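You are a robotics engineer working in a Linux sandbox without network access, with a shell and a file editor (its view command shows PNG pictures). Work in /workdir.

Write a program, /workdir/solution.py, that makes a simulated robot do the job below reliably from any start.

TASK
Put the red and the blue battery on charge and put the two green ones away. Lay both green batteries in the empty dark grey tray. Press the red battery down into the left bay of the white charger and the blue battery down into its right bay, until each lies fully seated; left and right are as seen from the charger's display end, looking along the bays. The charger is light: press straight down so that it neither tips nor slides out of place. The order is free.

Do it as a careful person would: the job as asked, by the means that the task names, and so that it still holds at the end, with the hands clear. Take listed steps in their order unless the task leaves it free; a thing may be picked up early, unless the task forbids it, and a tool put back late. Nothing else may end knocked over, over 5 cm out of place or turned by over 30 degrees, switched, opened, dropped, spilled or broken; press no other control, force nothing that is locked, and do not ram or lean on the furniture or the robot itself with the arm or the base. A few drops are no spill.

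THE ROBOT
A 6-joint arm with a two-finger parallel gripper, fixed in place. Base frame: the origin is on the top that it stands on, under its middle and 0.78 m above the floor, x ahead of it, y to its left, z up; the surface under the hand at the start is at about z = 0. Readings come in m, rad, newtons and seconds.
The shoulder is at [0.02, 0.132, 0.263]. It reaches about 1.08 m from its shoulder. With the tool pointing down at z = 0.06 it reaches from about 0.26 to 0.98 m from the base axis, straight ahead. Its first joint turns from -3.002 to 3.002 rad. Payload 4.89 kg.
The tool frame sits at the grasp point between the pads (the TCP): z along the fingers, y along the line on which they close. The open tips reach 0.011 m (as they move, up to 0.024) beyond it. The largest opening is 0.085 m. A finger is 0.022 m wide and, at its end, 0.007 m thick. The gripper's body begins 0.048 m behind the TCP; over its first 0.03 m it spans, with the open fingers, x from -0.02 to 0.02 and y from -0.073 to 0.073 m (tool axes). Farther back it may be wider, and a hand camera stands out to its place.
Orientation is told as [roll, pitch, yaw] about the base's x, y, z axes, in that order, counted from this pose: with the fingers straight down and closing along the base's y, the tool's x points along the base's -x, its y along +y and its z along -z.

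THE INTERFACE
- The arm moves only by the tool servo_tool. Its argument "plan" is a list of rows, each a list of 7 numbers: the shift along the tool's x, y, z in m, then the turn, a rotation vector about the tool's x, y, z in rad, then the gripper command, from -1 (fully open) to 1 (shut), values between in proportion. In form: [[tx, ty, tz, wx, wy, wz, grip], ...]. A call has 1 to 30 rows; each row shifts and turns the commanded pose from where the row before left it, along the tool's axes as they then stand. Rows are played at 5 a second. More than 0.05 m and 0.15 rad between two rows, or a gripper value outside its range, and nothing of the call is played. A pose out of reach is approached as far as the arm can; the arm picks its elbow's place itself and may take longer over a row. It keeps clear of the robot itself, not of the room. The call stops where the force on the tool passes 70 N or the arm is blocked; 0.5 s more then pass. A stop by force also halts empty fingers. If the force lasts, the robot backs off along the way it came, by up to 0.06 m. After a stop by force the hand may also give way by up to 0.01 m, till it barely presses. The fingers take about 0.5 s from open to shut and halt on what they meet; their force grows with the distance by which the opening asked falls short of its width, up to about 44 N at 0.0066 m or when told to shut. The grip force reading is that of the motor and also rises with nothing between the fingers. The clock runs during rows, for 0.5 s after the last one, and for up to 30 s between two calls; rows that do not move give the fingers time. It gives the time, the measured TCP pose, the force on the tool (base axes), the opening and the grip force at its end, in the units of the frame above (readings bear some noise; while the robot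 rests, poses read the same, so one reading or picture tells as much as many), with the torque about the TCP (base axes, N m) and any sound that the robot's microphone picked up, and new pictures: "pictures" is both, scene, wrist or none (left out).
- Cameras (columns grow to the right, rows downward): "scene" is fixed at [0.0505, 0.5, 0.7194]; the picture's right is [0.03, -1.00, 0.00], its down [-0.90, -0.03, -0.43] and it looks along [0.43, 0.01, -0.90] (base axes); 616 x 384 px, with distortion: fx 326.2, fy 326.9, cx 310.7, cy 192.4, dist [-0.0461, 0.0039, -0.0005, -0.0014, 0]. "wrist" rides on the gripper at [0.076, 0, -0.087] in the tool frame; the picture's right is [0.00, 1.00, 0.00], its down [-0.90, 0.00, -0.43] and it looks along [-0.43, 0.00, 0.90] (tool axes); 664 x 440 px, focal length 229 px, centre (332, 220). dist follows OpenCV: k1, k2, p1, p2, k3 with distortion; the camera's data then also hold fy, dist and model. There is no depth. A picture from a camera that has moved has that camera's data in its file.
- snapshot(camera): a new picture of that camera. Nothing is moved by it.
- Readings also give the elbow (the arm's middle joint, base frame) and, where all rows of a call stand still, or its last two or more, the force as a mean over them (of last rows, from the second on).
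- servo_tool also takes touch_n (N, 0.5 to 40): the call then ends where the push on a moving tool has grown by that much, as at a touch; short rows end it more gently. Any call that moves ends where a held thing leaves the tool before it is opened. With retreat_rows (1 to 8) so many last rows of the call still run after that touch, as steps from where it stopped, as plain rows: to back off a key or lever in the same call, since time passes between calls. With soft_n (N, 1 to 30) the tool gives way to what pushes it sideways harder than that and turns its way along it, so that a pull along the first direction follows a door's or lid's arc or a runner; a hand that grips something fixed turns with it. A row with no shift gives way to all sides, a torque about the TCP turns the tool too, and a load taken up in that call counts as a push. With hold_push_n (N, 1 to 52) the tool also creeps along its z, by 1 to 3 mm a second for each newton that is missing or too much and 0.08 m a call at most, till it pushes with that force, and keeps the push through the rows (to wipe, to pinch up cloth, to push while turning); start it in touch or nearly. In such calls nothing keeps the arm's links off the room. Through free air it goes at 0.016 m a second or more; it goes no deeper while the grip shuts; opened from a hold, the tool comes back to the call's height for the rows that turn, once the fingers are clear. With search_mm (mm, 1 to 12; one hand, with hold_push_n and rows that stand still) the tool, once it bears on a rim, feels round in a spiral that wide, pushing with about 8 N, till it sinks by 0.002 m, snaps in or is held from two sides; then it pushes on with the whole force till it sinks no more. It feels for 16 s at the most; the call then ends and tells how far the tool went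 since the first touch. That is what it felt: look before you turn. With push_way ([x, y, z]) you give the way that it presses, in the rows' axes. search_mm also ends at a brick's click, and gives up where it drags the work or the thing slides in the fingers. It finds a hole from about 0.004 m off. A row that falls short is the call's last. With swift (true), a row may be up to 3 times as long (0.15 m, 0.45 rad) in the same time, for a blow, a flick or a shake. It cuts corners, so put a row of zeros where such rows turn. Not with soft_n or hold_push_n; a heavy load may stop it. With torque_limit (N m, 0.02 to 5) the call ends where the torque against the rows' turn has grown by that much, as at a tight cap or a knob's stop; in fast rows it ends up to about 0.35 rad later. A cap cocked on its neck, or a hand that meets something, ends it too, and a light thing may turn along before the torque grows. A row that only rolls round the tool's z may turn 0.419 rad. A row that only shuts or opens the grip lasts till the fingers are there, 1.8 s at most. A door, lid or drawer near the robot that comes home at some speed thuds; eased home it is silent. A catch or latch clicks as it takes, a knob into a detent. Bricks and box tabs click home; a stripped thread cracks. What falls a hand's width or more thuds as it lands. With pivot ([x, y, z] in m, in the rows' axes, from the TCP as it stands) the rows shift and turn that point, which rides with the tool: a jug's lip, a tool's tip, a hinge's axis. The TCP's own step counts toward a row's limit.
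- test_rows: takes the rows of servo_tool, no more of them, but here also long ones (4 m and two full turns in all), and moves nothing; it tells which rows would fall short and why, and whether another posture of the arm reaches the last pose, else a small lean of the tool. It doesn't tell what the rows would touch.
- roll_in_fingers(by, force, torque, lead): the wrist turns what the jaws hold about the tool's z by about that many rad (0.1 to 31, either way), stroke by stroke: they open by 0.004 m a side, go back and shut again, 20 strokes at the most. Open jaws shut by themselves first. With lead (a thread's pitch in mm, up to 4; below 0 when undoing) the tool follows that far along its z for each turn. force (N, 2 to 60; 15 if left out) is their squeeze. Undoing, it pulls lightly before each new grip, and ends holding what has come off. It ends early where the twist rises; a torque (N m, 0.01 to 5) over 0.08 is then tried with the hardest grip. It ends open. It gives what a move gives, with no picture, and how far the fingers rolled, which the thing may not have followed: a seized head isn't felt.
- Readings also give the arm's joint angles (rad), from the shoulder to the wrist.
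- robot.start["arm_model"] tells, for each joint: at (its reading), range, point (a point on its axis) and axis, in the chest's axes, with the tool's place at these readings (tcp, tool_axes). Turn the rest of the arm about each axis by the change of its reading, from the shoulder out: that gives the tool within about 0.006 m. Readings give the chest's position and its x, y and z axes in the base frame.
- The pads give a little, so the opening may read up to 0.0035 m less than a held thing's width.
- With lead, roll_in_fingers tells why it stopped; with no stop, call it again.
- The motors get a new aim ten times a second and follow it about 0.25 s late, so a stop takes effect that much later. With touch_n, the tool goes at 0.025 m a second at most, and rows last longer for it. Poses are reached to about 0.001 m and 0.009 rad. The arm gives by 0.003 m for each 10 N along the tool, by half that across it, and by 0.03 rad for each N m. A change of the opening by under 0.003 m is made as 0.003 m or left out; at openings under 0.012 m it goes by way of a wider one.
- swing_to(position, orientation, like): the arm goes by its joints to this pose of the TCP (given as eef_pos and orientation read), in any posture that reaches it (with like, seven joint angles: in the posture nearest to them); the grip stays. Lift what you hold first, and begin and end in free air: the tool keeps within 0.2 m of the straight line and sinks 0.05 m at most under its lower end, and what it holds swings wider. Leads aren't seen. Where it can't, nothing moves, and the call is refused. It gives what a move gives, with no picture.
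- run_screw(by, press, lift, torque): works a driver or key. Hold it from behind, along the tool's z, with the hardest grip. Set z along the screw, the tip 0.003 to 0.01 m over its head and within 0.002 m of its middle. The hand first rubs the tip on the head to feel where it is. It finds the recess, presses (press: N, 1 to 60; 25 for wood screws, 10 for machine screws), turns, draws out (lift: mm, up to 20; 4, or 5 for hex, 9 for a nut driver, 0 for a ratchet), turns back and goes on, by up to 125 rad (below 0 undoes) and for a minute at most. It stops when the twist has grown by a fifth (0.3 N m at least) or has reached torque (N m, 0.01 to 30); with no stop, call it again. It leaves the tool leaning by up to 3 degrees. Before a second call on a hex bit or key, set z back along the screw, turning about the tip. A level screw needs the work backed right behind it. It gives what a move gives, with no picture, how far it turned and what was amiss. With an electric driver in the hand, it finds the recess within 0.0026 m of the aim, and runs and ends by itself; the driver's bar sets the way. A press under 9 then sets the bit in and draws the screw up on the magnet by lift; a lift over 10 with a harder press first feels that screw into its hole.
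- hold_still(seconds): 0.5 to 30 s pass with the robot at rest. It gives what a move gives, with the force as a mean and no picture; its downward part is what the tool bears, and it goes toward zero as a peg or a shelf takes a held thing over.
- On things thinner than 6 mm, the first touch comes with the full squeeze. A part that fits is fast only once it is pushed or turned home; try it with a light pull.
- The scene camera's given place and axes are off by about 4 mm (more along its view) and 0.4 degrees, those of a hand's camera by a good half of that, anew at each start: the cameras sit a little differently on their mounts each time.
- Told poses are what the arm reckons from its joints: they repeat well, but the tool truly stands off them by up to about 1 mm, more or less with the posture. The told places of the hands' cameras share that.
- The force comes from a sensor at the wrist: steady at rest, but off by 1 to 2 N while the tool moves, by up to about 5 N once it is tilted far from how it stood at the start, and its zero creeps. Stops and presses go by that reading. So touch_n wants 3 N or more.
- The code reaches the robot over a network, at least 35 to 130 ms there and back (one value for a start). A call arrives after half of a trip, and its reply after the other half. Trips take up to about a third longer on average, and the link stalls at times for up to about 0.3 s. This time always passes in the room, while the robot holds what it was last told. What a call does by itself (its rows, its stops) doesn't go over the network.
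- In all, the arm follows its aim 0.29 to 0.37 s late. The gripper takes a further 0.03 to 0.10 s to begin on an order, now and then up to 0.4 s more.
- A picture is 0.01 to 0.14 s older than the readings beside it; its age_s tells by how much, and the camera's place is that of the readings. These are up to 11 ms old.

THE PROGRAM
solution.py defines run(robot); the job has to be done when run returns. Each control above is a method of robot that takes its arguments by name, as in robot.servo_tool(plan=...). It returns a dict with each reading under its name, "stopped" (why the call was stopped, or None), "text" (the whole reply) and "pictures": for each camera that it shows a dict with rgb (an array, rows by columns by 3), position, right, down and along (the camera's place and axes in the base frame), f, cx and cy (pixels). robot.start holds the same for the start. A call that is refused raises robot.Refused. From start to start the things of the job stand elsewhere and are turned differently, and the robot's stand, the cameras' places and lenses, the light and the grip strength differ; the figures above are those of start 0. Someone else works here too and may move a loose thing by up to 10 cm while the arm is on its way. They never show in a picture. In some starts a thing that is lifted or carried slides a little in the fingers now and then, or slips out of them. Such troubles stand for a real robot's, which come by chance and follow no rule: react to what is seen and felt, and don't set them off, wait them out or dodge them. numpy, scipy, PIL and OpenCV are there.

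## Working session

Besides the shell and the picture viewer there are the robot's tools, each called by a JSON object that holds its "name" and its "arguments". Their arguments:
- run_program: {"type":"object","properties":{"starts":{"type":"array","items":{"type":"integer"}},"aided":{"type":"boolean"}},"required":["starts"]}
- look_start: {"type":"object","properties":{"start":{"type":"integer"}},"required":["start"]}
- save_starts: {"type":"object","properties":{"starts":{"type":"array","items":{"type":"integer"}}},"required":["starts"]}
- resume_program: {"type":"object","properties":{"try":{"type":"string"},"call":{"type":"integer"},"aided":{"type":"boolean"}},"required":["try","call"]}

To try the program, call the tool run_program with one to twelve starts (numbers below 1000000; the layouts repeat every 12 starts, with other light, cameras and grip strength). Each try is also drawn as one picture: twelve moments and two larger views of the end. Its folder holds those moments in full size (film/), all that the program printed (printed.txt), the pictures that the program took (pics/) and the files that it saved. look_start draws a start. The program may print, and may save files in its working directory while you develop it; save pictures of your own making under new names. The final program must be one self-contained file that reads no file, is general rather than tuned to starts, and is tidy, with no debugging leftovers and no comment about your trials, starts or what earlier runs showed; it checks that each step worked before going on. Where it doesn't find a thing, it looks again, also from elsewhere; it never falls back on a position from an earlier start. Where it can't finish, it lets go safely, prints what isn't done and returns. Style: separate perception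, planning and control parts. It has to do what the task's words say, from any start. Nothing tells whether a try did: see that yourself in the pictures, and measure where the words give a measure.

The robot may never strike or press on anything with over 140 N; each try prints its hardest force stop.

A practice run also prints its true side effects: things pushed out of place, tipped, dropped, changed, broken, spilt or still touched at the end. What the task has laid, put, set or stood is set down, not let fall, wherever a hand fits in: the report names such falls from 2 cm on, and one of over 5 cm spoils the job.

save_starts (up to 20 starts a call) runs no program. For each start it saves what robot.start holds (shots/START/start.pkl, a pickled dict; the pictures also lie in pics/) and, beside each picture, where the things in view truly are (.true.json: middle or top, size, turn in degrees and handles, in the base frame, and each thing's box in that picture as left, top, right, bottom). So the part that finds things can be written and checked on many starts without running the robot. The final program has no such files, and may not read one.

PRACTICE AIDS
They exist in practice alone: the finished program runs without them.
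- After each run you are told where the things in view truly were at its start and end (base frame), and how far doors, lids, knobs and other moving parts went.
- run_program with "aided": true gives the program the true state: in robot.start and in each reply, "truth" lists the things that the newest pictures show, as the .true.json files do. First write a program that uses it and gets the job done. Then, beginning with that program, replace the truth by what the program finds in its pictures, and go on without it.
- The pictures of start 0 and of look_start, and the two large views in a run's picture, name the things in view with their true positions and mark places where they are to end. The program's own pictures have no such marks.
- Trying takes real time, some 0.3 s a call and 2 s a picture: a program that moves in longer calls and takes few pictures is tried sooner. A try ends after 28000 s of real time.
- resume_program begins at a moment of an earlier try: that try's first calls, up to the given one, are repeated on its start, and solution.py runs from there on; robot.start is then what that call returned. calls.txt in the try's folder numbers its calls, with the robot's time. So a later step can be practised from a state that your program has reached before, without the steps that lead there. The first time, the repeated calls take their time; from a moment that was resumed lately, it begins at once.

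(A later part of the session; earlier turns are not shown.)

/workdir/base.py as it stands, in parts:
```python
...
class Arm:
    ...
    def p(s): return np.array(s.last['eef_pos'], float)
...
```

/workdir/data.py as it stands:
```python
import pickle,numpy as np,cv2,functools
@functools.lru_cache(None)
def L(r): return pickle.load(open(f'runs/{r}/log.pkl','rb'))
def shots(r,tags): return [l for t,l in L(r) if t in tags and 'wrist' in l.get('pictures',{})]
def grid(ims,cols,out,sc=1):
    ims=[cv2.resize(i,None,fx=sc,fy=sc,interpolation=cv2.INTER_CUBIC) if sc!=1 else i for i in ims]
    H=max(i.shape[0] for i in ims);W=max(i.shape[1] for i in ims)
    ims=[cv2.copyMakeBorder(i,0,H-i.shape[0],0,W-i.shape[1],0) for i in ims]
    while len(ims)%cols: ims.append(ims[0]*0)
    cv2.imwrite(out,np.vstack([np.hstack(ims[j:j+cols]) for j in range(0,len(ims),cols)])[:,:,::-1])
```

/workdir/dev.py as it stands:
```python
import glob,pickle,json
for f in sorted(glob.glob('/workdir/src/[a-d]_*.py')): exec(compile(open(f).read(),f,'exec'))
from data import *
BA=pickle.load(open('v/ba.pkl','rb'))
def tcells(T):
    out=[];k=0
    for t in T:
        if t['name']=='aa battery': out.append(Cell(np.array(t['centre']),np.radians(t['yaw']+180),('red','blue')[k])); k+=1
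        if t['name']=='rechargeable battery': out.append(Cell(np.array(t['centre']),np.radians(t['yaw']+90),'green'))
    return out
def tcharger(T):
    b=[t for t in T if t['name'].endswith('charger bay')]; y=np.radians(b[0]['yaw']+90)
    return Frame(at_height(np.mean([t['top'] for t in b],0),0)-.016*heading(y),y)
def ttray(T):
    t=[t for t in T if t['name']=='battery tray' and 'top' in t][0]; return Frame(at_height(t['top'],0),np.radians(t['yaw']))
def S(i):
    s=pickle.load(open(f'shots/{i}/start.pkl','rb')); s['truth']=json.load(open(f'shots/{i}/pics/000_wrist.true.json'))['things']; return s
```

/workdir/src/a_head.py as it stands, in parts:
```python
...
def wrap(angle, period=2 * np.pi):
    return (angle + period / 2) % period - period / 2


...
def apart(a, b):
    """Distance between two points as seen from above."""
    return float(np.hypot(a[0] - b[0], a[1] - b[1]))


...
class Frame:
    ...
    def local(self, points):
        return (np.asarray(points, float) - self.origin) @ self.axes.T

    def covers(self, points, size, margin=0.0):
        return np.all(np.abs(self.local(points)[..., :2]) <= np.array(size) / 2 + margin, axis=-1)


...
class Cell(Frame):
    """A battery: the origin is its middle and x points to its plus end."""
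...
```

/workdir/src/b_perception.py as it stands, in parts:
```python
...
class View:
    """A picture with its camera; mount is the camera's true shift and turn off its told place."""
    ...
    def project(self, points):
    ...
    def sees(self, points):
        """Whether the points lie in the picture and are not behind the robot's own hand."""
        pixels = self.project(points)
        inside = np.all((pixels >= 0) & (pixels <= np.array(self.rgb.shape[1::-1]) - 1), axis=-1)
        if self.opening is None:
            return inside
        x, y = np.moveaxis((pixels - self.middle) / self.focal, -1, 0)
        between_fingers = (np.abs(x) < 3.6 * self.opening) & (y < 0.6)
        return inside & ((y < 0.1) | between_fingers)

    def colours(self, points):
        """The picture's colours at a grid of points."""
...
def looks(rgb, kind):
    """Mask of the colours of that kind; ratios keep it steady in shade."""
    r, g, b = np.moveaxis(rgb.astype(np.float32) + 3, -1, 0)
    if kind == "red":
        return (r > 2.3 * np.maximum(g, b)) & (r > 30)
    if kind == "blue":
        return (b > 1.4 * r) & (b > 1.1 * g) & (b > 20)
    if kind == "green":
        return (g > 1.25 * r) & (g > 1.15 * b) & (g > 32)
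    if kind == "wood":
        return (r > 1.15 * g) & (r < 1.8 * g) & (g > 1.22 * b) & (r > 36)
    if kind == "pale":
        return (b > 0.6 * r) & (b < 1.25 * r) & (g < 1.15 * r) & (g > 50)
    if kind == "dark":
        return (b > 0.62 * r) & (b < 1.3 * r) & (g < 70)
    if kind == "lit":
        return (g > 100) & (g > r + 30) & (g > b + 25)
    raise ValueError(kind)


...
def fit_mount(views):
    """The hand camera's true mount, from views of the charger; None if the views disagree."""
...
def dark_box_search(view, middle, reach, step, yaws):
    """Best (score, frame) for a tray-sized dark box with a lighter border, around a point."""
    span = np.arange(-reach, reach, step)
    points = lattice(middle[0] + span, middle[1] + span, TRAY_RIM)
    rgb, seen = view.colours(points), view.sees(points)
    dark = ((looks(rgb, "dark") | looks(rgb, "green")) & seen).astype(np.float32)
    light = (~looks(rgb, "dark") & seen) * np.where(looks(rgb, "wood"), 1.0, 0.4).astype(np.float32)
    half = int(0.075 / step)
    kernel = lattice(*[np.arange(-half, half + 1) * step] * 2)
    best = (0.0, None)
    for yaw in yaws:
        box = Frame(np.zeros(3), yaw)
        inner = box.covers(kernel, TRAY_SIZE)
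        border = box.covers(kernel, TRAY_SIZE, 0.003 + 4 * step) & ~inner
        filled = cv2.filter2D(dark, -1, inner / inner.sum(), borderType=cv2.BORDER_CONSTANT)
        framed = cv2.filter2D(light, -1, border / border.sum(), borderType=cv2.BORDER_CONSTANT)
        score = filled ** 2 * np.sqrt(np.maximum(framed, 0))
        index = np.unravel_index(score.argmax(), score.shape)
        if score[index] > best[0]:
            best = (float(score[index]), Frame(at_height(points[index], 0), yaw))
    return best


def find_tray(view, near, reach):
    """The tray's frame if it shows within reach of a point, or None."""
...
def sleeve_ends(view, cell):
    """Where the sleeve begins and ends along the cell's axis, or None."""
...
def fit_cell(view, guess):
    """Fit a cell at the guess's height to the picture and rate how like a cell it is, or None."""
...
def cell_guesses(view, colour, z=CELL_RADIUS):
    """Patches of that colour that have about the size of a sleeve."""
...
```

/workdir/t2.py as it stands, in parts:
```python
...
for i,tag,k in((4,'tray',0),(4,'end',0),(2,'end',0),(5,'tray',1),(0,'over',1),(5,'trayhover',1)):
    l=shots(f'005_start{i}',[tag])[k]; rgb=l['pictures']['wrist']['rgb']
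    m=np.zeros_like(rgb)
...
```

View /workdir/v/a.png

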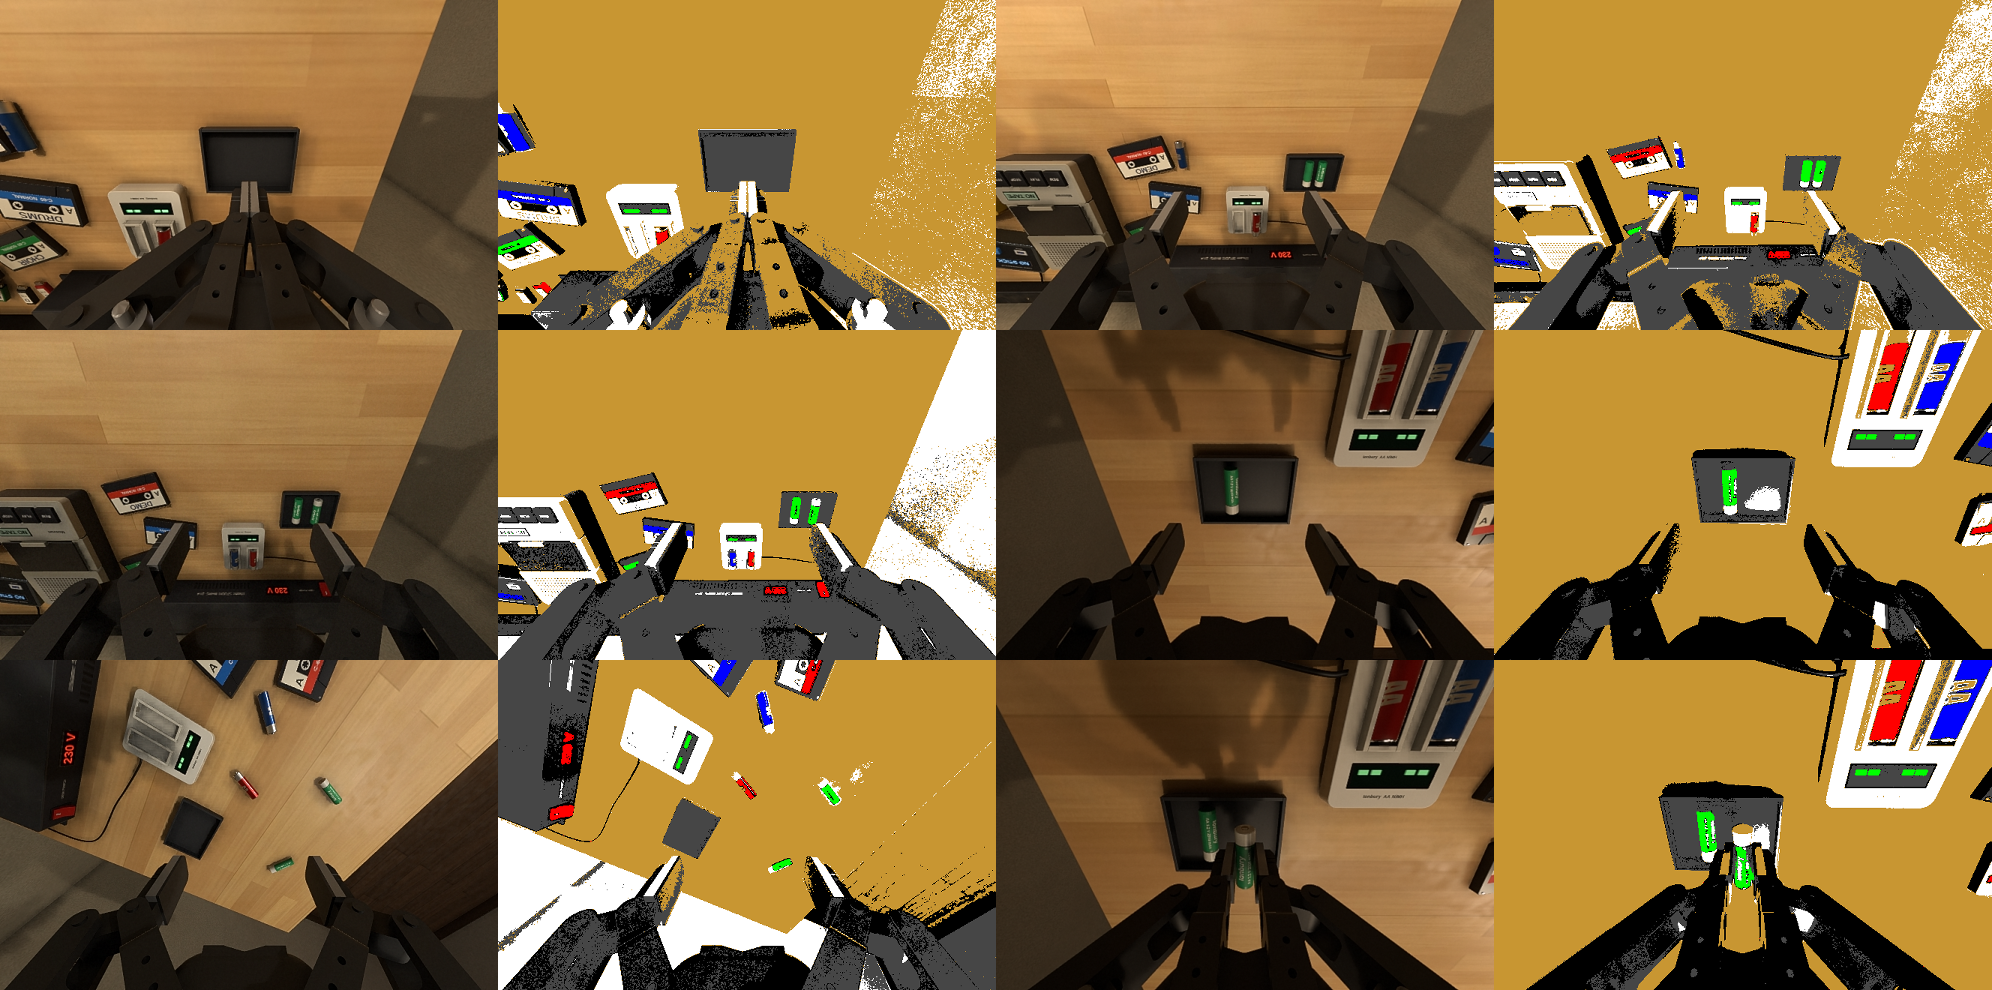

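```bash
cd /workdir && python3 - <<'EOF'
s=open('src/b_perception.py').read()
s=s.replace('''        between_fingers = (np.abs(x) < 3.6 * self.opening) & (y < 0.6)
        return inside & ((y < 0.1) | between_fingers)
''','''        between_fingers = (np.abs(x) < 3.6 * self.opening) & (y < 0.6)
        above_fingers = y < 0.05 + self.opening + 0.55 * np.maximum(np.abs(x) - 4.6 * self.opening - 0.1, 0)
        return inside & (above_fingers | between_fingers)
''')
s=s.replace('''    if kind == "dark":
        return (b > 0.62 * r) & (b < 1.3 * r) & (g < 70)
''','')
s=s.replace('''    dark = ((looks(rgb, "dark") | looks(rgb, "green")) & seen).astype(np.float32)
    light = (~looks(rgb, "dark") & seen) * np.where(looks(rgb, "wood"), 1.0, 0.4).astype(np.float32)
''','''    wood = looks(rgb, "wood") & seen
    if not wood.any():
        return 0.0, None
    dark = ~wood & (rgb.max(axis=2) < 0.65 * np.median(rgb[wood][:, 0])) | looks(rgb, "green")
    light = np.select([~seen, wood, ~dark], [0.5, 1.0, 0.5]).astype(np.float32)
    dark = np.where(seen, dark, 0.4).astype(np.float32)
''')
s=s.replace("filled ** 2 * np.sqrt(np.maximum(framed, 0))","filled ** 2 * framed")
s=s.replace("border = box.covers(kernel, TRAY_SIZE, 0.003 + 4 * step) & ~inner","border = box.covers(kernel, TRAY_SIZE, 5 * step) & ~box.covers(kernel, TRAY_SIZE, 2 * step - 0.002)")
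open('src/b_perception.py','w').write(s)
EOF
cat > t1.py <<'EOF'
from dev import *
for i in range(12):
    m=BA[i][0]; s=''; T0=L(f'005_start{i}')[0][1]['truth']; t=ttray(T0)
    for tag,l in L(f'005_start{i}'):
        if tag in('start','over','tray','end','trayhover') and l.get('pictures'):
            v=View(l['pictures']['wrist'],m,l['opening'])
            sc,b=dark_box_search(v,l['eef_pos'],.4,.003,np.radians(np.arange(0,180,7.5)))
            f=find_tray(v,l['eef_pos'],0.35)
            s+=' %s %.2f%s '%(tag[:5],sc,'' if apart(b.origin,t.origin)<.02 else 'X')+('%.0f/%.0f'%(apart(f.origin,t.origin)*1e3,np.degrees(wrap(f.yaw-t.yaw,np.pi))) if f else '--')+'|'
    print(i,s)
EOF
python3 t1.py
cat > t3.py <<'EOF'
from dev import *
rows={True:[],False:[]}; crops=[]
for i in range(12):
    m=BA[i][0]
    for tag,l in L(f'005_start{i}'):
        if tag in('start','over','look','look2','tray','end') and l.get('pictures'):
            v=View(l['pictures']['wrist'],m,l['opening']); TC=tcells(l['truth'])
            for col in SLEEVE:
                for g in cell_guesses(v,col):
                    r=fit_cell(v,g)
                    if r is None: continue
                    c,ln,w,cap,fill=r
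                    t=min(TC,key=lambda t:apart(t.origin,c.origin)); ok=apart(t.origin,c.origin)<.035
                    if ok and t.origin[2]>.012: continue
                    if ok and abs(wrap(t.yaw-c.yaw))>1.5: cap=cap[::-1]
                    rows[ok].append([ln*1e3,w*1e3,*cap,fill,np.degrees(wrap(t.yaw-c.yaw,np.pi))])
                    if not ok and 30<ln*1e3<50 and 10<w*1e3<20:
                        x,y=v.project(c.origin); im=cv2.resize(cv2.getRectSubPix(v.rgb,(90,90),(x,y)),(180,180)); cv2.putText(im,'%.0f %.0f %.2f'%(ln*1e3,w*1e3,fill),(2,14),0,.5,(255,255,0)); crops.append(im)
np.set_printoptions(suppress=True,precision=2)
for k in rows: print(k,len(rows[k])); print(np.percentile(rows[k],[0,2,10,50,90,98,100],axis=0))
print(len(crops)); grid(crops[:80],10,'v/a.png')
EOF
python3 t3.py
```

```text
0  start 0.57X --| over 0.97 3/-1| over 0.81 3/-1| tray 0.89 2/-1| trayh 0.44 --| tray 0.86 2/-1| trayh 0.41 --| tray 0.83 2/-1| end 0.82 2/-1|
1  start 0.59X --| over 0.90 4/1| over 0.93 1/1| tray 0.94 1/1| trayh 0.48 --| tray 0.85 1/1| trayh 0.43 --| tray 0.79 2/1| end 0.75 4/1|
2  start 0.91 11/1| over 0.91 3/-1| over 0.95 3/0| tray 0.89 2/-1| trayh 0.39 --| tray 0.85 1/-1| trayh 0.42 --| tray 0.81 2/-1| end 0.61 5/0|
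3  start 0.63X 665/0| over 0.87 3/-2| over 0.93 3/1| tray 0.85 1/-2| trayh 0.45 --| tray 0.84 0/-1| trayh 0.39 --| tray 0.79 1/-1| end 0.78 2/-1|
4  start 0.80 6/1| over 0.84 1/-2| over 0.88 2/-2| tray 0.54 --| trayh 0.48 --| tray 0.84 1/-1| trayh 0.46 --| tray 0.77 1/-1| end 0.66 2/-1|
5  start 0.68X 638/-1| over 0.84 2/-2| over 0.93 4/0| tray 0.89 1/-1| trayh 0.49 --| tray 0.84 4/-1| trayh 0.46 --| tray 0.80 4/-1| end 0.83 4/1|
6  start 0.61X --| over 0.92 0/1| over 0.91 1/-1| tray 0.90 1/-1| trayh 0.23X --| tray 0.55 --| trayh 0.39 --| tray 0.90 1/1| end 0.77 0/-1|
7  start 0.63X --| over 0.99 1/-1| over 0.76 2/-1| tray 0.90 1/1| trayh 0.44 --| tray 0.88 1/-1| trayh 0.41 --| tray 0.83 1/-1| end 0.85 1/-1|
8  start 0.54X --| over 0.93 2/-1| over 0.91 3/1| tray 0.97 0/-1| trayh 0.42 --| tray 0.94 1/-1| trayh 0.24X --| tray 0.55 2/-1| end 0.67 1/-1|
9  start 0.59X --| over 0.91 4/-1| over 0.92 1/1| tray 0.93 2/1| trayh 0.50 --| tray 0.90 2/-1| trayh 0.43 --| tray 0.83 2/-1| end 0.68 4/-1|
10  start 0.67X --| over 0.85 2/-3| over 0.88 4/1| tray 0.88 2/-2| trayh 0.38 --| tray 0.84 2/-2| trayh 0.28 --| tray 0.51 --| end 0.82 3/-2|
11  start 0.26X --| over 0.88 3/-2| over 0.89 3/-1| tray 0.88 1/-1| trayh 0.42 --| tray 0.83 1/-1| trayh 0.41 --| tray 0.54 --| end 0.77 1/-1|
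True 358
[[ 18.6    3.88   0.     0.     0.51 -22.31]
 [ 29.24   7.71   0.     0.     0.63  -2.89]
 [ 36.57  10.5    0.56   0.     0.74  -0.89]
 [ 38.    12.63   1.     0.     0.84   0.02]
 [ 41.7   15.38   1.     0.04   0.96   0.8 ]
 [ 45.06  16.72   1.     0.52   0.99   4.41]
 [ 51.5   18.13   1.     1.     1.    84.18]]
False 175
[[  3.8    2.13   0.     0.     0.35 -85.04]
 [ 19.2    4.18   0.     0.     0.38 -82.22]
 [ 25.6    5.13   0.     0.     0.46 -76.67]
 [ 37.     9.63   0.     0.     0.81 -20.11]
 [ 52.6   17.95   0.05   0.01   0.95  76.24]
 [ 56.75  22.69   0.52   0.08   0.97  88.97]
 [ 58.8   23.88   1.     0.91   0.99  89.9 ]]
41
```

View /workdir/v/a.png

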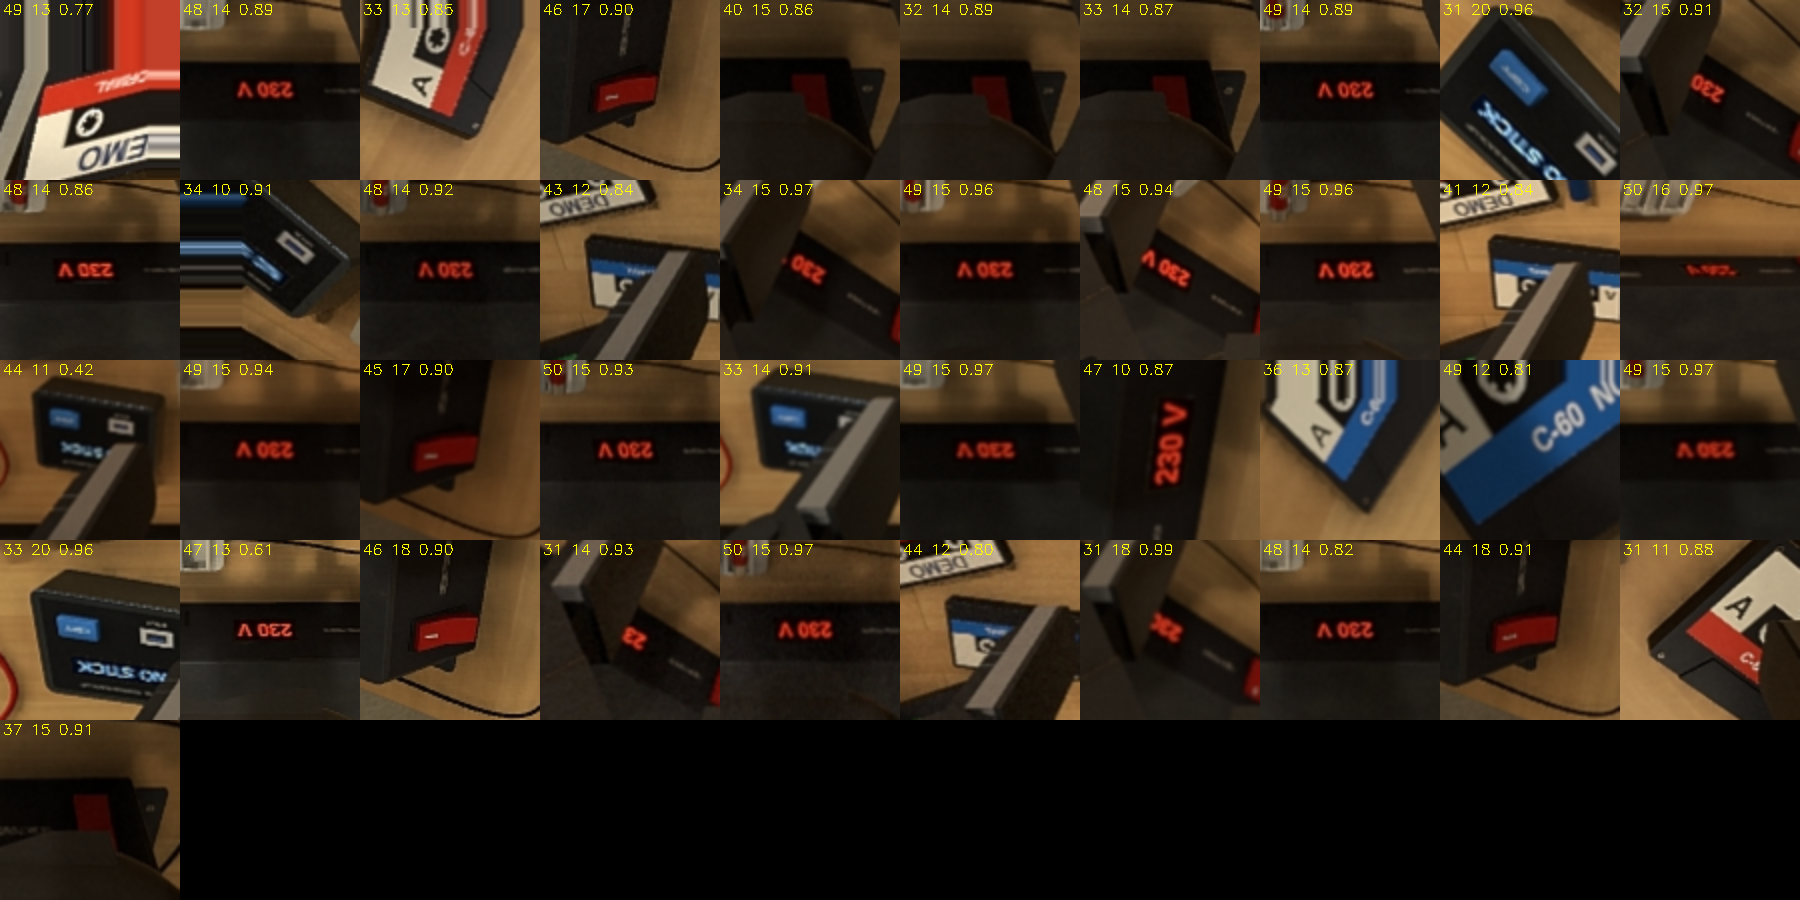

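```bash
cd /workdir && sed -i 's/if not ok and 30<ln\*1e3<50 and 10<w\*1e3<20:/if ok and v.sees(c.world([[-.03,0,0],[.03,0,0]])).all() and (not 35<ln*1e3<44 or w<.0095 or cap[0]-cap[1]<.4 or abs(rows[ok][-1][-1])>3):/; s/'"'"'%.0f %.0f %.2f'"'"'%(ln\*1e3,w\*1e3,fill)/"%.0f %.0f %.1f %.1f %.0f"%(ln*1e3,w*1e3,*cap,rows[ok][-1][-1])/' t3.py && python3 t3.py | tail -1; python3 -c "
from dev import *
print([t for t in L('005_start0')[0][1]['truth']+L('005_start0')[1][1]['truth'] if 'stick' in t['name'] or 'mains' in t['name'] or 'speaker' in t['name'] or 'power' in t['name']])
print(set(t['name'] for i in range(12) for _,l in L(f'005_start{i}') for t in l.get('truth',[])))"
```

```text
30
[]
{'battery charger', 'cassette recorder', 'test key', 'tape stop key', 'tape play key', 'charger lead', 'black memory stick', 'aa battery', 'top pedestal drawer', 'battery tray', 'red memory stick', 'dock lead', 'copy key', 'right charger bay', 'cable tester', 'cassette lid', 'rechargeable battery', 'demo cassette', 'orange memory stick', 'back-up dock', 'green memory stick', 'tape forward key', 'left charger bay', 'choir cassette', 'recorder lead', 'tape rewind key', 'drums cassette', 'studio mains switch'}
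```

View /workdir/v/a.png

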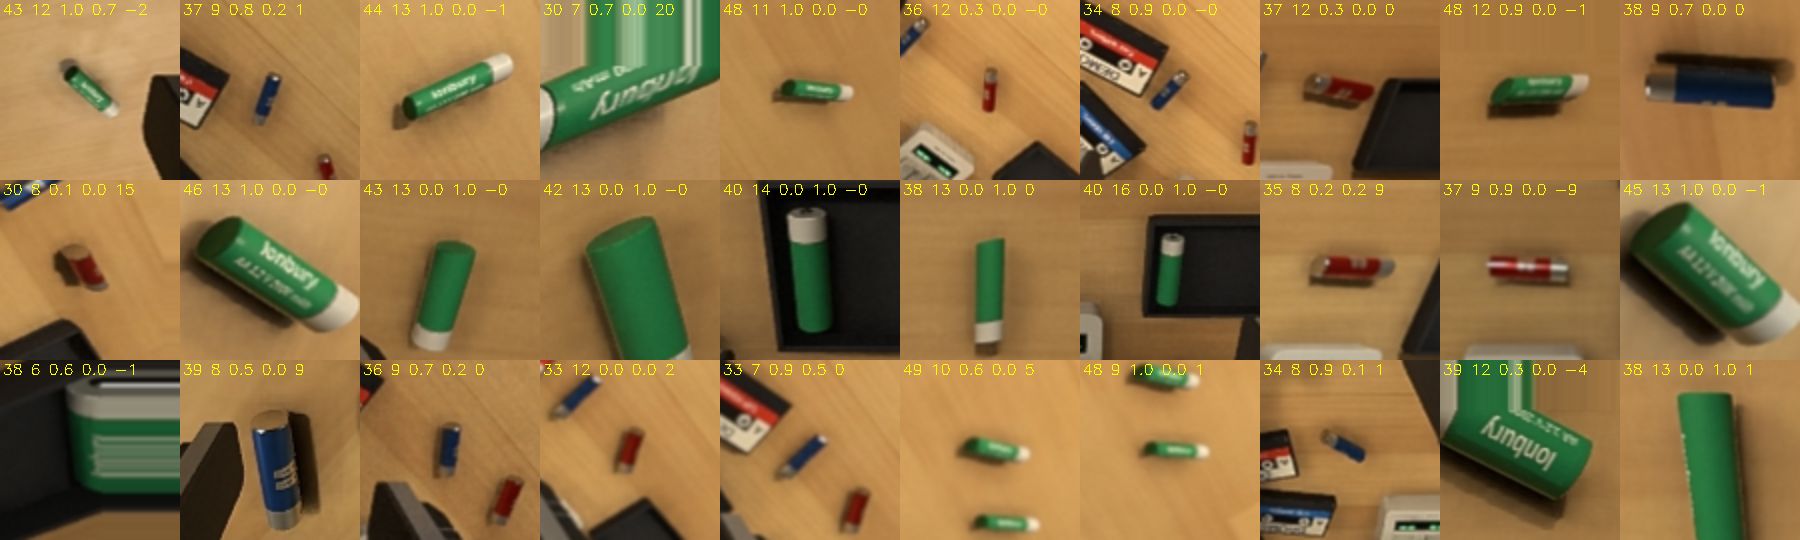

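```bash
cd /workdir && sed -i 's/return (b > 1.4 \* r) & (b > 1.1 \* g) & (b > 20)/return (b > 1.12 * r + 5) \& (b > 0.95 * g)/' src/b_perception.py && cat > t4.py <<'EOF'
from dev import *
for i in range(12):
    m=fit_mount([View(l['pictures']['wrist']) for l in shots(f'005_start{i}',['cal'])]); k=-1; s=''
    for tag,l in L(f'005_start{i}'):
        if tag=='down': k+=1; s+='\n%d %d'%(i,k) if k<2 else ''
        if k in(0,1) and tag in('down','grasp','hover','hover2','touch') and l['opening']>.005:
            col=('red','blue')[k]; v=View(l['pictures']['wrist'],m,l['opening']); p=np.array(l['eef_pos'])
            if tag in('down','grasp'): drop=p[2]-CELL_RADIUS
            c=Cell(p-drop*UP,l['orientation'][2],col); e=sleeve_ends(v,c)-SLEEVE[col]
            t=min(tcells(l['truth']),key=lambda t:apart(t.origin,p)); q=c.local(t.origin)*1e3
            s+=' | %s %5.1f %5.1f (%4.1f %4.1f)'%(tag[0],e[0]*1e3,e[1]*1e3,q[0],q[2])
    print(s,end='')
EOF
python3 t4.py; python3 t3.py | head -9
```

```text
0 0 | d   0.3  -0.1 ( 0.7 -0.2) | g   0.4  -0.1 ( 0.7 -0.2) | h   0.3   0.6 ( 1.2  0.1) | h   0.6   0.6 ( 1.3 -0.4) | t   0.5   0.6 ( 1.2  0.3)
0 1 | d  -0.1   0.1 (-0.4 -0.2) | g   0.7   0.2 (-1.0 -0.2) | h  -1.3  -2.6 (-0.3 -2.0) | h  -1.6  -2.7 (-0.3 -1.7) | t  -1.5  -2.1 (-0.3 -1.6)
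1 0 | d  -0.3  -0.5 (-0.9 -0.2) | g  -0.3  -0.3 (-0.9 -0.2) | h  -1.4  -1.2 (-0.6 -0.2) | h  -1.4  -1.5 (-0.4  0.4) | t  -1.1  -1.1 (-1.3 -0.0)
1 1 | d   0.7   0.9 (-0.3 -0.2) | g   0.7   1.6 (-0.7 -0.2) | h  -0.4  -0.4 ( 0.1  0.3) | h  -0.3  -0.3 ( 0.4 -0.4) | t  -0.4  -0.4 ( 0.4 -0.4)
2 0 | d   0.4   0.1 (-0.2 -0.2) | g   0.8   0.5 (-0.2 -0.2) | h   0.7   1.1 ( 0.6  0.8) | h   0.5   0.8 (-0.0 -0.1) | t   0.2   0.5 ( 0.6  0.1)
2 1 | d  -0.2   0.2 (-0.5 -0.2) | g  -0.4  -0.1 ( 0.5 -0.2) | h  -0.2  -0.4 (-0.2  0.3) | h  -0.5  -0.7 (-0.1 -0.3) | t  -0.3  -0.4 ( 0.4  0.5)
3 0 | d   0.2  -0.2 ( 0.7 -0.2) | g   0.2  -0.2 ( 0.5 -0.2) | h  -0.4  -0.6 (-1.8  0.3) | h  -0.3  -0.5 (-1.5 -0.2) | t  -0.6  -0.7 (-1.6  0.4)
3 1 | d   2.5   2.3 ( 2.0 -0.2) | g   2.6   2.2 ( 2.3 -0.2) | h   1.3   1.0 ( 0.3  0.2) | h   1.3   0.9 ( 0.5 -0.1) | t   1.2   0.8 (-0.2 -0.1)
4 0 | d   0.7   0.3 ( 1.4 -0.2) | g   0.8   0.4 ( 1.3 -0.2) | h   1.6   1.6 ( 0.6  0.0) | h   1.4   1.3 ( 1.1  0.6) | t   1.5   1.6 ( 0.9 -0.1)
4 1 | d   0.1   0.5 ( 0.9 -0.2) | g   0.1   0.1 ( 0.9 -0.2)
5 0 | d   1.6   0.9 ( 1.3 -0.2) | g  22.5   1.2 ( 1.2 -0.2) | h   2.1   2.3 ( 0.5  0.1) | h   1.8   1.8 ( 0.4 -0.2) | t   1.6   1.7 ( 0.5  0.4)
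5 1 | d   0.6   0.3 ( 0.8 -0.2) | g   0.5   0.5 ( 1.1 -0.2) | h   1.3   0.6 ( 0.7 -0.3) | h   1.5   0.9 ( 0.9 -0.3) | t   1.5   0.9 ( 1.0 -0.3)
6 0 | d  -1.3  -1.3 (-0.1 -0.2) | g  -0.9  -0.8 (-0.8 -0.2) | h  -1.0  -0.3 (-0.4  0.6) | h  -0.9  -0.3 (-0.4  0.7) | t  -0.8  -0.3 (-0.3  0.5)
6 1 | d   1.1   1.3 ( 0.9 -0.2) | g   1.0   1.4 ( 0.9 -0.2) | h  -0.4  -0.2 ( 0.4  0.1) | h  -0.2  -0.2 ( 0.6 -0.7) | t   0.0   0.5 ( 0.7 -0.3)
7 0 | d  -0.3  -0.6 (-0.1 -0.2) | g  -0.2 -21.6 (-0.1 -0.2) | h  -0.2  -0.1 (-0.7 -0.1) | h   0.2   0.4 (-0.6  0.1) | t   0.0   0.2 (-0.7  0.3)
7 1 | d  -1.0  -0.6 ( 0.3 -0.2) | g   0.4  -0.6 ( 0.4 -0.2) | h   0.6   1.1 (-0.5  0.5) | h   0.6   0.7 (-0.6  0.3) | t   0.6   1.0 (-0.4  0.9)
8 0 | d   1.7   1.1 ( 0.9 -0.2) | g   1.6   1.1 ( 0.9 -0.2) | h   1.8   1.9 ( 0.4  0.1) | h   1.9   2.0 ( 0.4 -0.2) | t   1.6   1.6 ( 0.5 -0.4)
8 1 | d   0.6   1.5 ( 0.7 -0.2) | g   0.8   1.6 ( 0.7 -0.2) | h   1.6   1.4 ( 0.1  0.0) | h   1.4   1.2 ( 0.5 -0.4) | t   1.3   1.3 ( 0.1 -0.6)
9 0 | d  -0.7  -1.3 (-0.1 -0.2) | g  -0.6  -1.2 (-0.1 -0.2) | h  -1.3  -1.3 (-0.8 -0.1) | h  -1.1  -1.2 (-0.7  0.4) | t  -0.8  -0.7 (-0.8  0.4)
9 1 | d  -1.0  -0.8 (-0.6 -0.2) | g  -0.9  -0.7 (-0.6 -0.2) | h  -0.4  -0.9 (-0.6 -0.1) | h  -0.2  -0.2 (-0.4 -0.2) | t  -0.6  -1.4 ( 0.1 -0.4)
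10 0 | d   0.0  -1.0 (-0.7 -0.2) | g   0.2  -0.8 (-0.7 -0.2) | h   0.5   0.5 ( 0.4  0.4) | h   0.5   0.2 (-0.2 -0.1) | t   0.4   0.2 ( 0.4 -0.2)
10 1 | d  -0.2   0.1 (-0.4 -0.2) | g  -0.2  -0.1 (-0.5 -0.2) | h   0.6  -0.1 (-0.1  0.6) | h   0.3  -0.1 (-0.1 -0.4) | t   0.3  -0.1 ( 0.1  0.1)
11 0 | d  -0.4  -0.7 (-0.1 -0.2) | g  -0.5  -0.6 (-0.2 -0.2) | h   0.0   0.8 (-0.4  0.3) | h   0.2   0.7 (-0.1  0.2) | t  -0.2   0.0 (-1.1 -0.2)
11 1 | d   1.1   1.6 ( 0.7 -0.2) | g   0.8   1.7 ( 0.7 -0.2) | h   0.9   0.8 ( 0.4  0.1) | h   0.9   1.0 (-0.1  0.2) | t   1.0   1.2 ( 0.5  0.0)True 360
[[ 18.6    3.88   0.     0.     0.51 -22.31]
 [ 29.25   8.17   0.     0.     0.64  -2.88]
 [ 36.59  10.75   0.56   0.     0.75  -0.79]
 [ 38.    12.63   1.     0.     0.86   0.04]
 [ 41.7   15.38   1.     0.04   0.96   0.8 ]
 [ 45.02  16.71   1.     0.52   0.99   4.32]
 [ 51.5   18.13   1.     1.     1.    84.18]]
False 178
```

```bash
cd /workdir && python3 -c "
from dev import *
for i in range(12):
    print(i,[(t,l['eef_pos'][2],l['force'][2]) for t,l in L(f'005_start{i}') if t in('touch','set')])
print(set(l['stopped'] for i in range(12) for t,l in L(f'005_start{i}')[1:]))
s=L('005_start0')[0][1]; print(s['arm_model']); print(s.keys())
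print({t['name']:(t['centre'],t.get('size')) for _,l in L('005_start0') for t in l.get('truth',[]) if 'stick' in t['name'] or 'switch' in t['name'] or 'cassette' in t['name']})
for t,l in L('005_start11'):
    g=[x['centre'][:2] for x in l['truth'] if x['name'].startswith('rech')]
    if 60<l['time_s']<130: print(t,l['time_s'],g, end='; ')
"
```

```text
0 [('touch', 0.0523, 1.3), ('touch', 0.0524, 1.0), ('set', 0.0301, 1.3), ('set', 0.0405, 4.3)]
1 [('touch', 0.0554, 1.2), ('touch', 0.0521, 0.6), ('set', 0.0303, 0.6), ('set', 0.0306, 0.1)]
2 [('touch', 0.0538, 0.5), ('touch', 0.0535, 1.4), ('set', 0.0296, 1.0), ('set', 0.0297, 0.7)]
3 [('touch', 0.0532, 0.9), ('touch', 0.0555, 1.3), ('set', 0.0304, 0.6), ('set', 0.0299, 0.7)]
4 [('touch', 0.0547, 0.9), ('set', 0.0301, 0.1), ('set', 0.0313, 0.3)]
5 [('touch', 0.0524, 0.9), ('touch', 0.0526, 1.2), ('set', 0.0302, 1.4), ('set', 0.03, 1.4)]
6 [('touch', 0.0523, 1.2), ('touch', 0.0522, 1.0), ('set', 0.0307, 1.7)]
7 [('touch', 0.0523, 0.5), ('touch', 0.0522, 0.4), ('set', 0.0299, 1.0), ('set', 0.0301, 0.9)]
8 [('touch', 0.0526, 1.0), ('touch', 0.0526, 1.3), ('set', 0.0305, 0.7)]
9 [('touch', 0.0522, 1.4), ('touch', 0.0525, 1.1), ('set', 0.0301, 1.6), ('set', 0.0305, 1.0)]
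10 [('touch', 0.0519, 0.7), ('touch', 0.052, 0.8), ('set', 0.0297, 0.6)]
11 [('touch', 0.0521, 0.2), ('touch', 0.0522, 0.7), ('set', 0.0301, 1.3)]
{None, "stopped in row 7: the force on the tool changed by as much as was asked; the commanded pose now lies on the row's line, as far along as the tool got", "stopped in row 10: the force on the tool changed by as much as was asked; the commanded pose now lies on the row's line, as far along as the tool got", "stopped in row 8: the force on the tool changed by as much as was asked; the commanded pose now lies on the row's line, as far along as the tool got", "stopped in row 12: the force on the tool changed by as much as was asked; the commanded pose now lies on the row's line, as far along as the tool got", 'stopped in row 8: the held thing left the tool; the commanded pose is now the measured one', 'stopped in row 7: the held thing left the tool; the commanded pose is now the measured one', "stopped in row 6: the force on the tool changed by as much as was asked; the commanded pose now lies on the row's line, as far along as the tool got", "stopped in row 13: the force on the tool changed by as much as was asked; the commanded pose now lies on the row's line, as far along as the tool got", 'stopped in row 3: the held thing left the tool; the commanded pose is now the measured one', "stopped in row 9: the force on the tool changed by as much as was asked; the commanded pose now lies on the row's line, as far along as the tool got", 'stopped in row 6: the held thing left the tool; the commanded pose is now the measured one', "stopped in row 11: the force on the tool changed by as much as was asked; the commanded pose now lies on the row's line, as far along as the tool got"}
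{'at': [0.29531, -0.26424, 0.0, 2.43386, 2.1691, 1.57045, 0.29461], 'range': [[-2.96706, 2.96706], [-1.65806, 1.95477], [0.0, 0.0], [0.03491, 2.86234], [-1.15192, 4.76475], [-2.96706, 2.96706], [-3.05433, 3.05433]], 'point': [[0.06, 0.0, 0.0], [0.0198, 0.132, 0.0], [0.0198, 0.132, 0.0], [-0.0482, -0.0256, 0.4103], [0.2616, 0.0686, 0.1893], [0.2246, 0.1901, 0.1893], [0.3202, 0.2192, 0.0893]], 'axis': [[0.0, 0.0, 1.0], [-0.291, 0.9567, 0.0], [0.0, 0.0, 0.0], [-0.291, 0.9567, 0.0], [0.291, -0.9567, 0.0], [-0.9567, -0.291, 0.0006], [-0.0007, 0.0002, -1.0]], 'slides': [False, False, False, False, False, False, False], 'tcp': [0.3201, 0.2193, -0.0528], 'tool_axes': [[-1.0, -0.0007, 0.0007], [-0.0007, 1.0, 0.0002], [-0.0007, 0.0002, -1.0]]}
dict_keys(['stopped', 'text', 'time_s', 'eef_pos', 'orientation', 'force', 'torque', 'opening', 'gripper_force', 'joint angles', 'elbow', 'chest position', 'chest axes', 'truth', 'pictures', 'arm_model'])
{'cassette lid': ([0.255, 0.38, 0.052], None), 'cassette recorder': ([0.27, 0.38, 0.025], [0.144, 0.25, 0.05]), 'drums cassette': ([0.242, 0.585, 0.005], [0.1, 0.064, 0.009]), 'demo cassette': ([0.155, 0.54, 0.005], [0.1, 0.064, 0.009]), 'choir cassette': ([0.325, 0.518, 0.005], [0.1, 0.064, 0.009]), 'studio mains switch': ([0.376, 0.91, 0.03], None), 'red memory stick': ([0.433, 0.501, 0.004], [0.017, 0.008, 0.042]), 'black memory stick': ([0.445, 0.46, 0.004], [0.017, 0.008, 0.042])}
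hover 61.8 [[0.014, 0.819], [0.02, 0.7]]; hover2 63.1 [[0.014, 0.819], [0.02, 0.7]]; touch 65.9 [[0.014, 0.819], [0.02, 0.7]]; grip 67.0 [[0.014, 0.819], [0.02, 0.7]];  68.0 [[0.014, 0.819], [0.02, 0.7]]; laid 69.3 [[0.014, 0.819], [0.02, 0.7]];  70.2 [[0.014, 0.819], [0.02, 0.7]]; tray 72.1 [[0.014, 0.819], [0.02, 0.7]];  73.0 [[0.014, 0.819], [0.02, 0.7]]; look 74.8 [[0.014, 0.819], [0.02, 0.7]]; look2 77.5 [[0.014, 0.819], [0.02, 0.7]];  78.8 [[0.014, 0.819], [0.02, 0.7]]; down 80.7 [[0.014, 0.819], [0.02, 0.7]]; grasp 81.8 [[0.013, 0.819], [0.02, 0.7]]; lift 83.0 [[0.013, 0.819], [0.02, 0.7]]; trayhover 85.8 [[0.185, 0.868]];  86.7 [[0.185, 0.869]]; set 89.8 [[0.185, 0.869]]; grip 90.9 [[0.185, 0.865]];  92.0 [[0.185, 0.864]];  93.5 [[0.185, 0.864]]; tray 94.5 [[0.185, 0.864]];  95.4 [[0.185, 0.864]]; look 97.5 [[0.185, 0.864], [0.02, 0.7]]; look2 98.6 [[0.185, 0.864], [-0.019, 0.668]];  100.7 [[0.185, 0.864], [-0.039, 0.65]]; down 102.5 [[0.185, 0.864], [-0.039, 0.652]]; grasp 103.6 [[0.185, 0.864], [-0.039, 0.662]]; lift 104.9 [[0.185, 0.864], [-0.039, 0.663]]; trayhover 107.9 [[0.185, 0.864], [-0.039, 0.663]]; tray 109.0 [[0.185, 0.864], [-0.039, 0.663]]; end 110.5 [[0.185, 0.864], [-0.039, 0.663]]; 
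```

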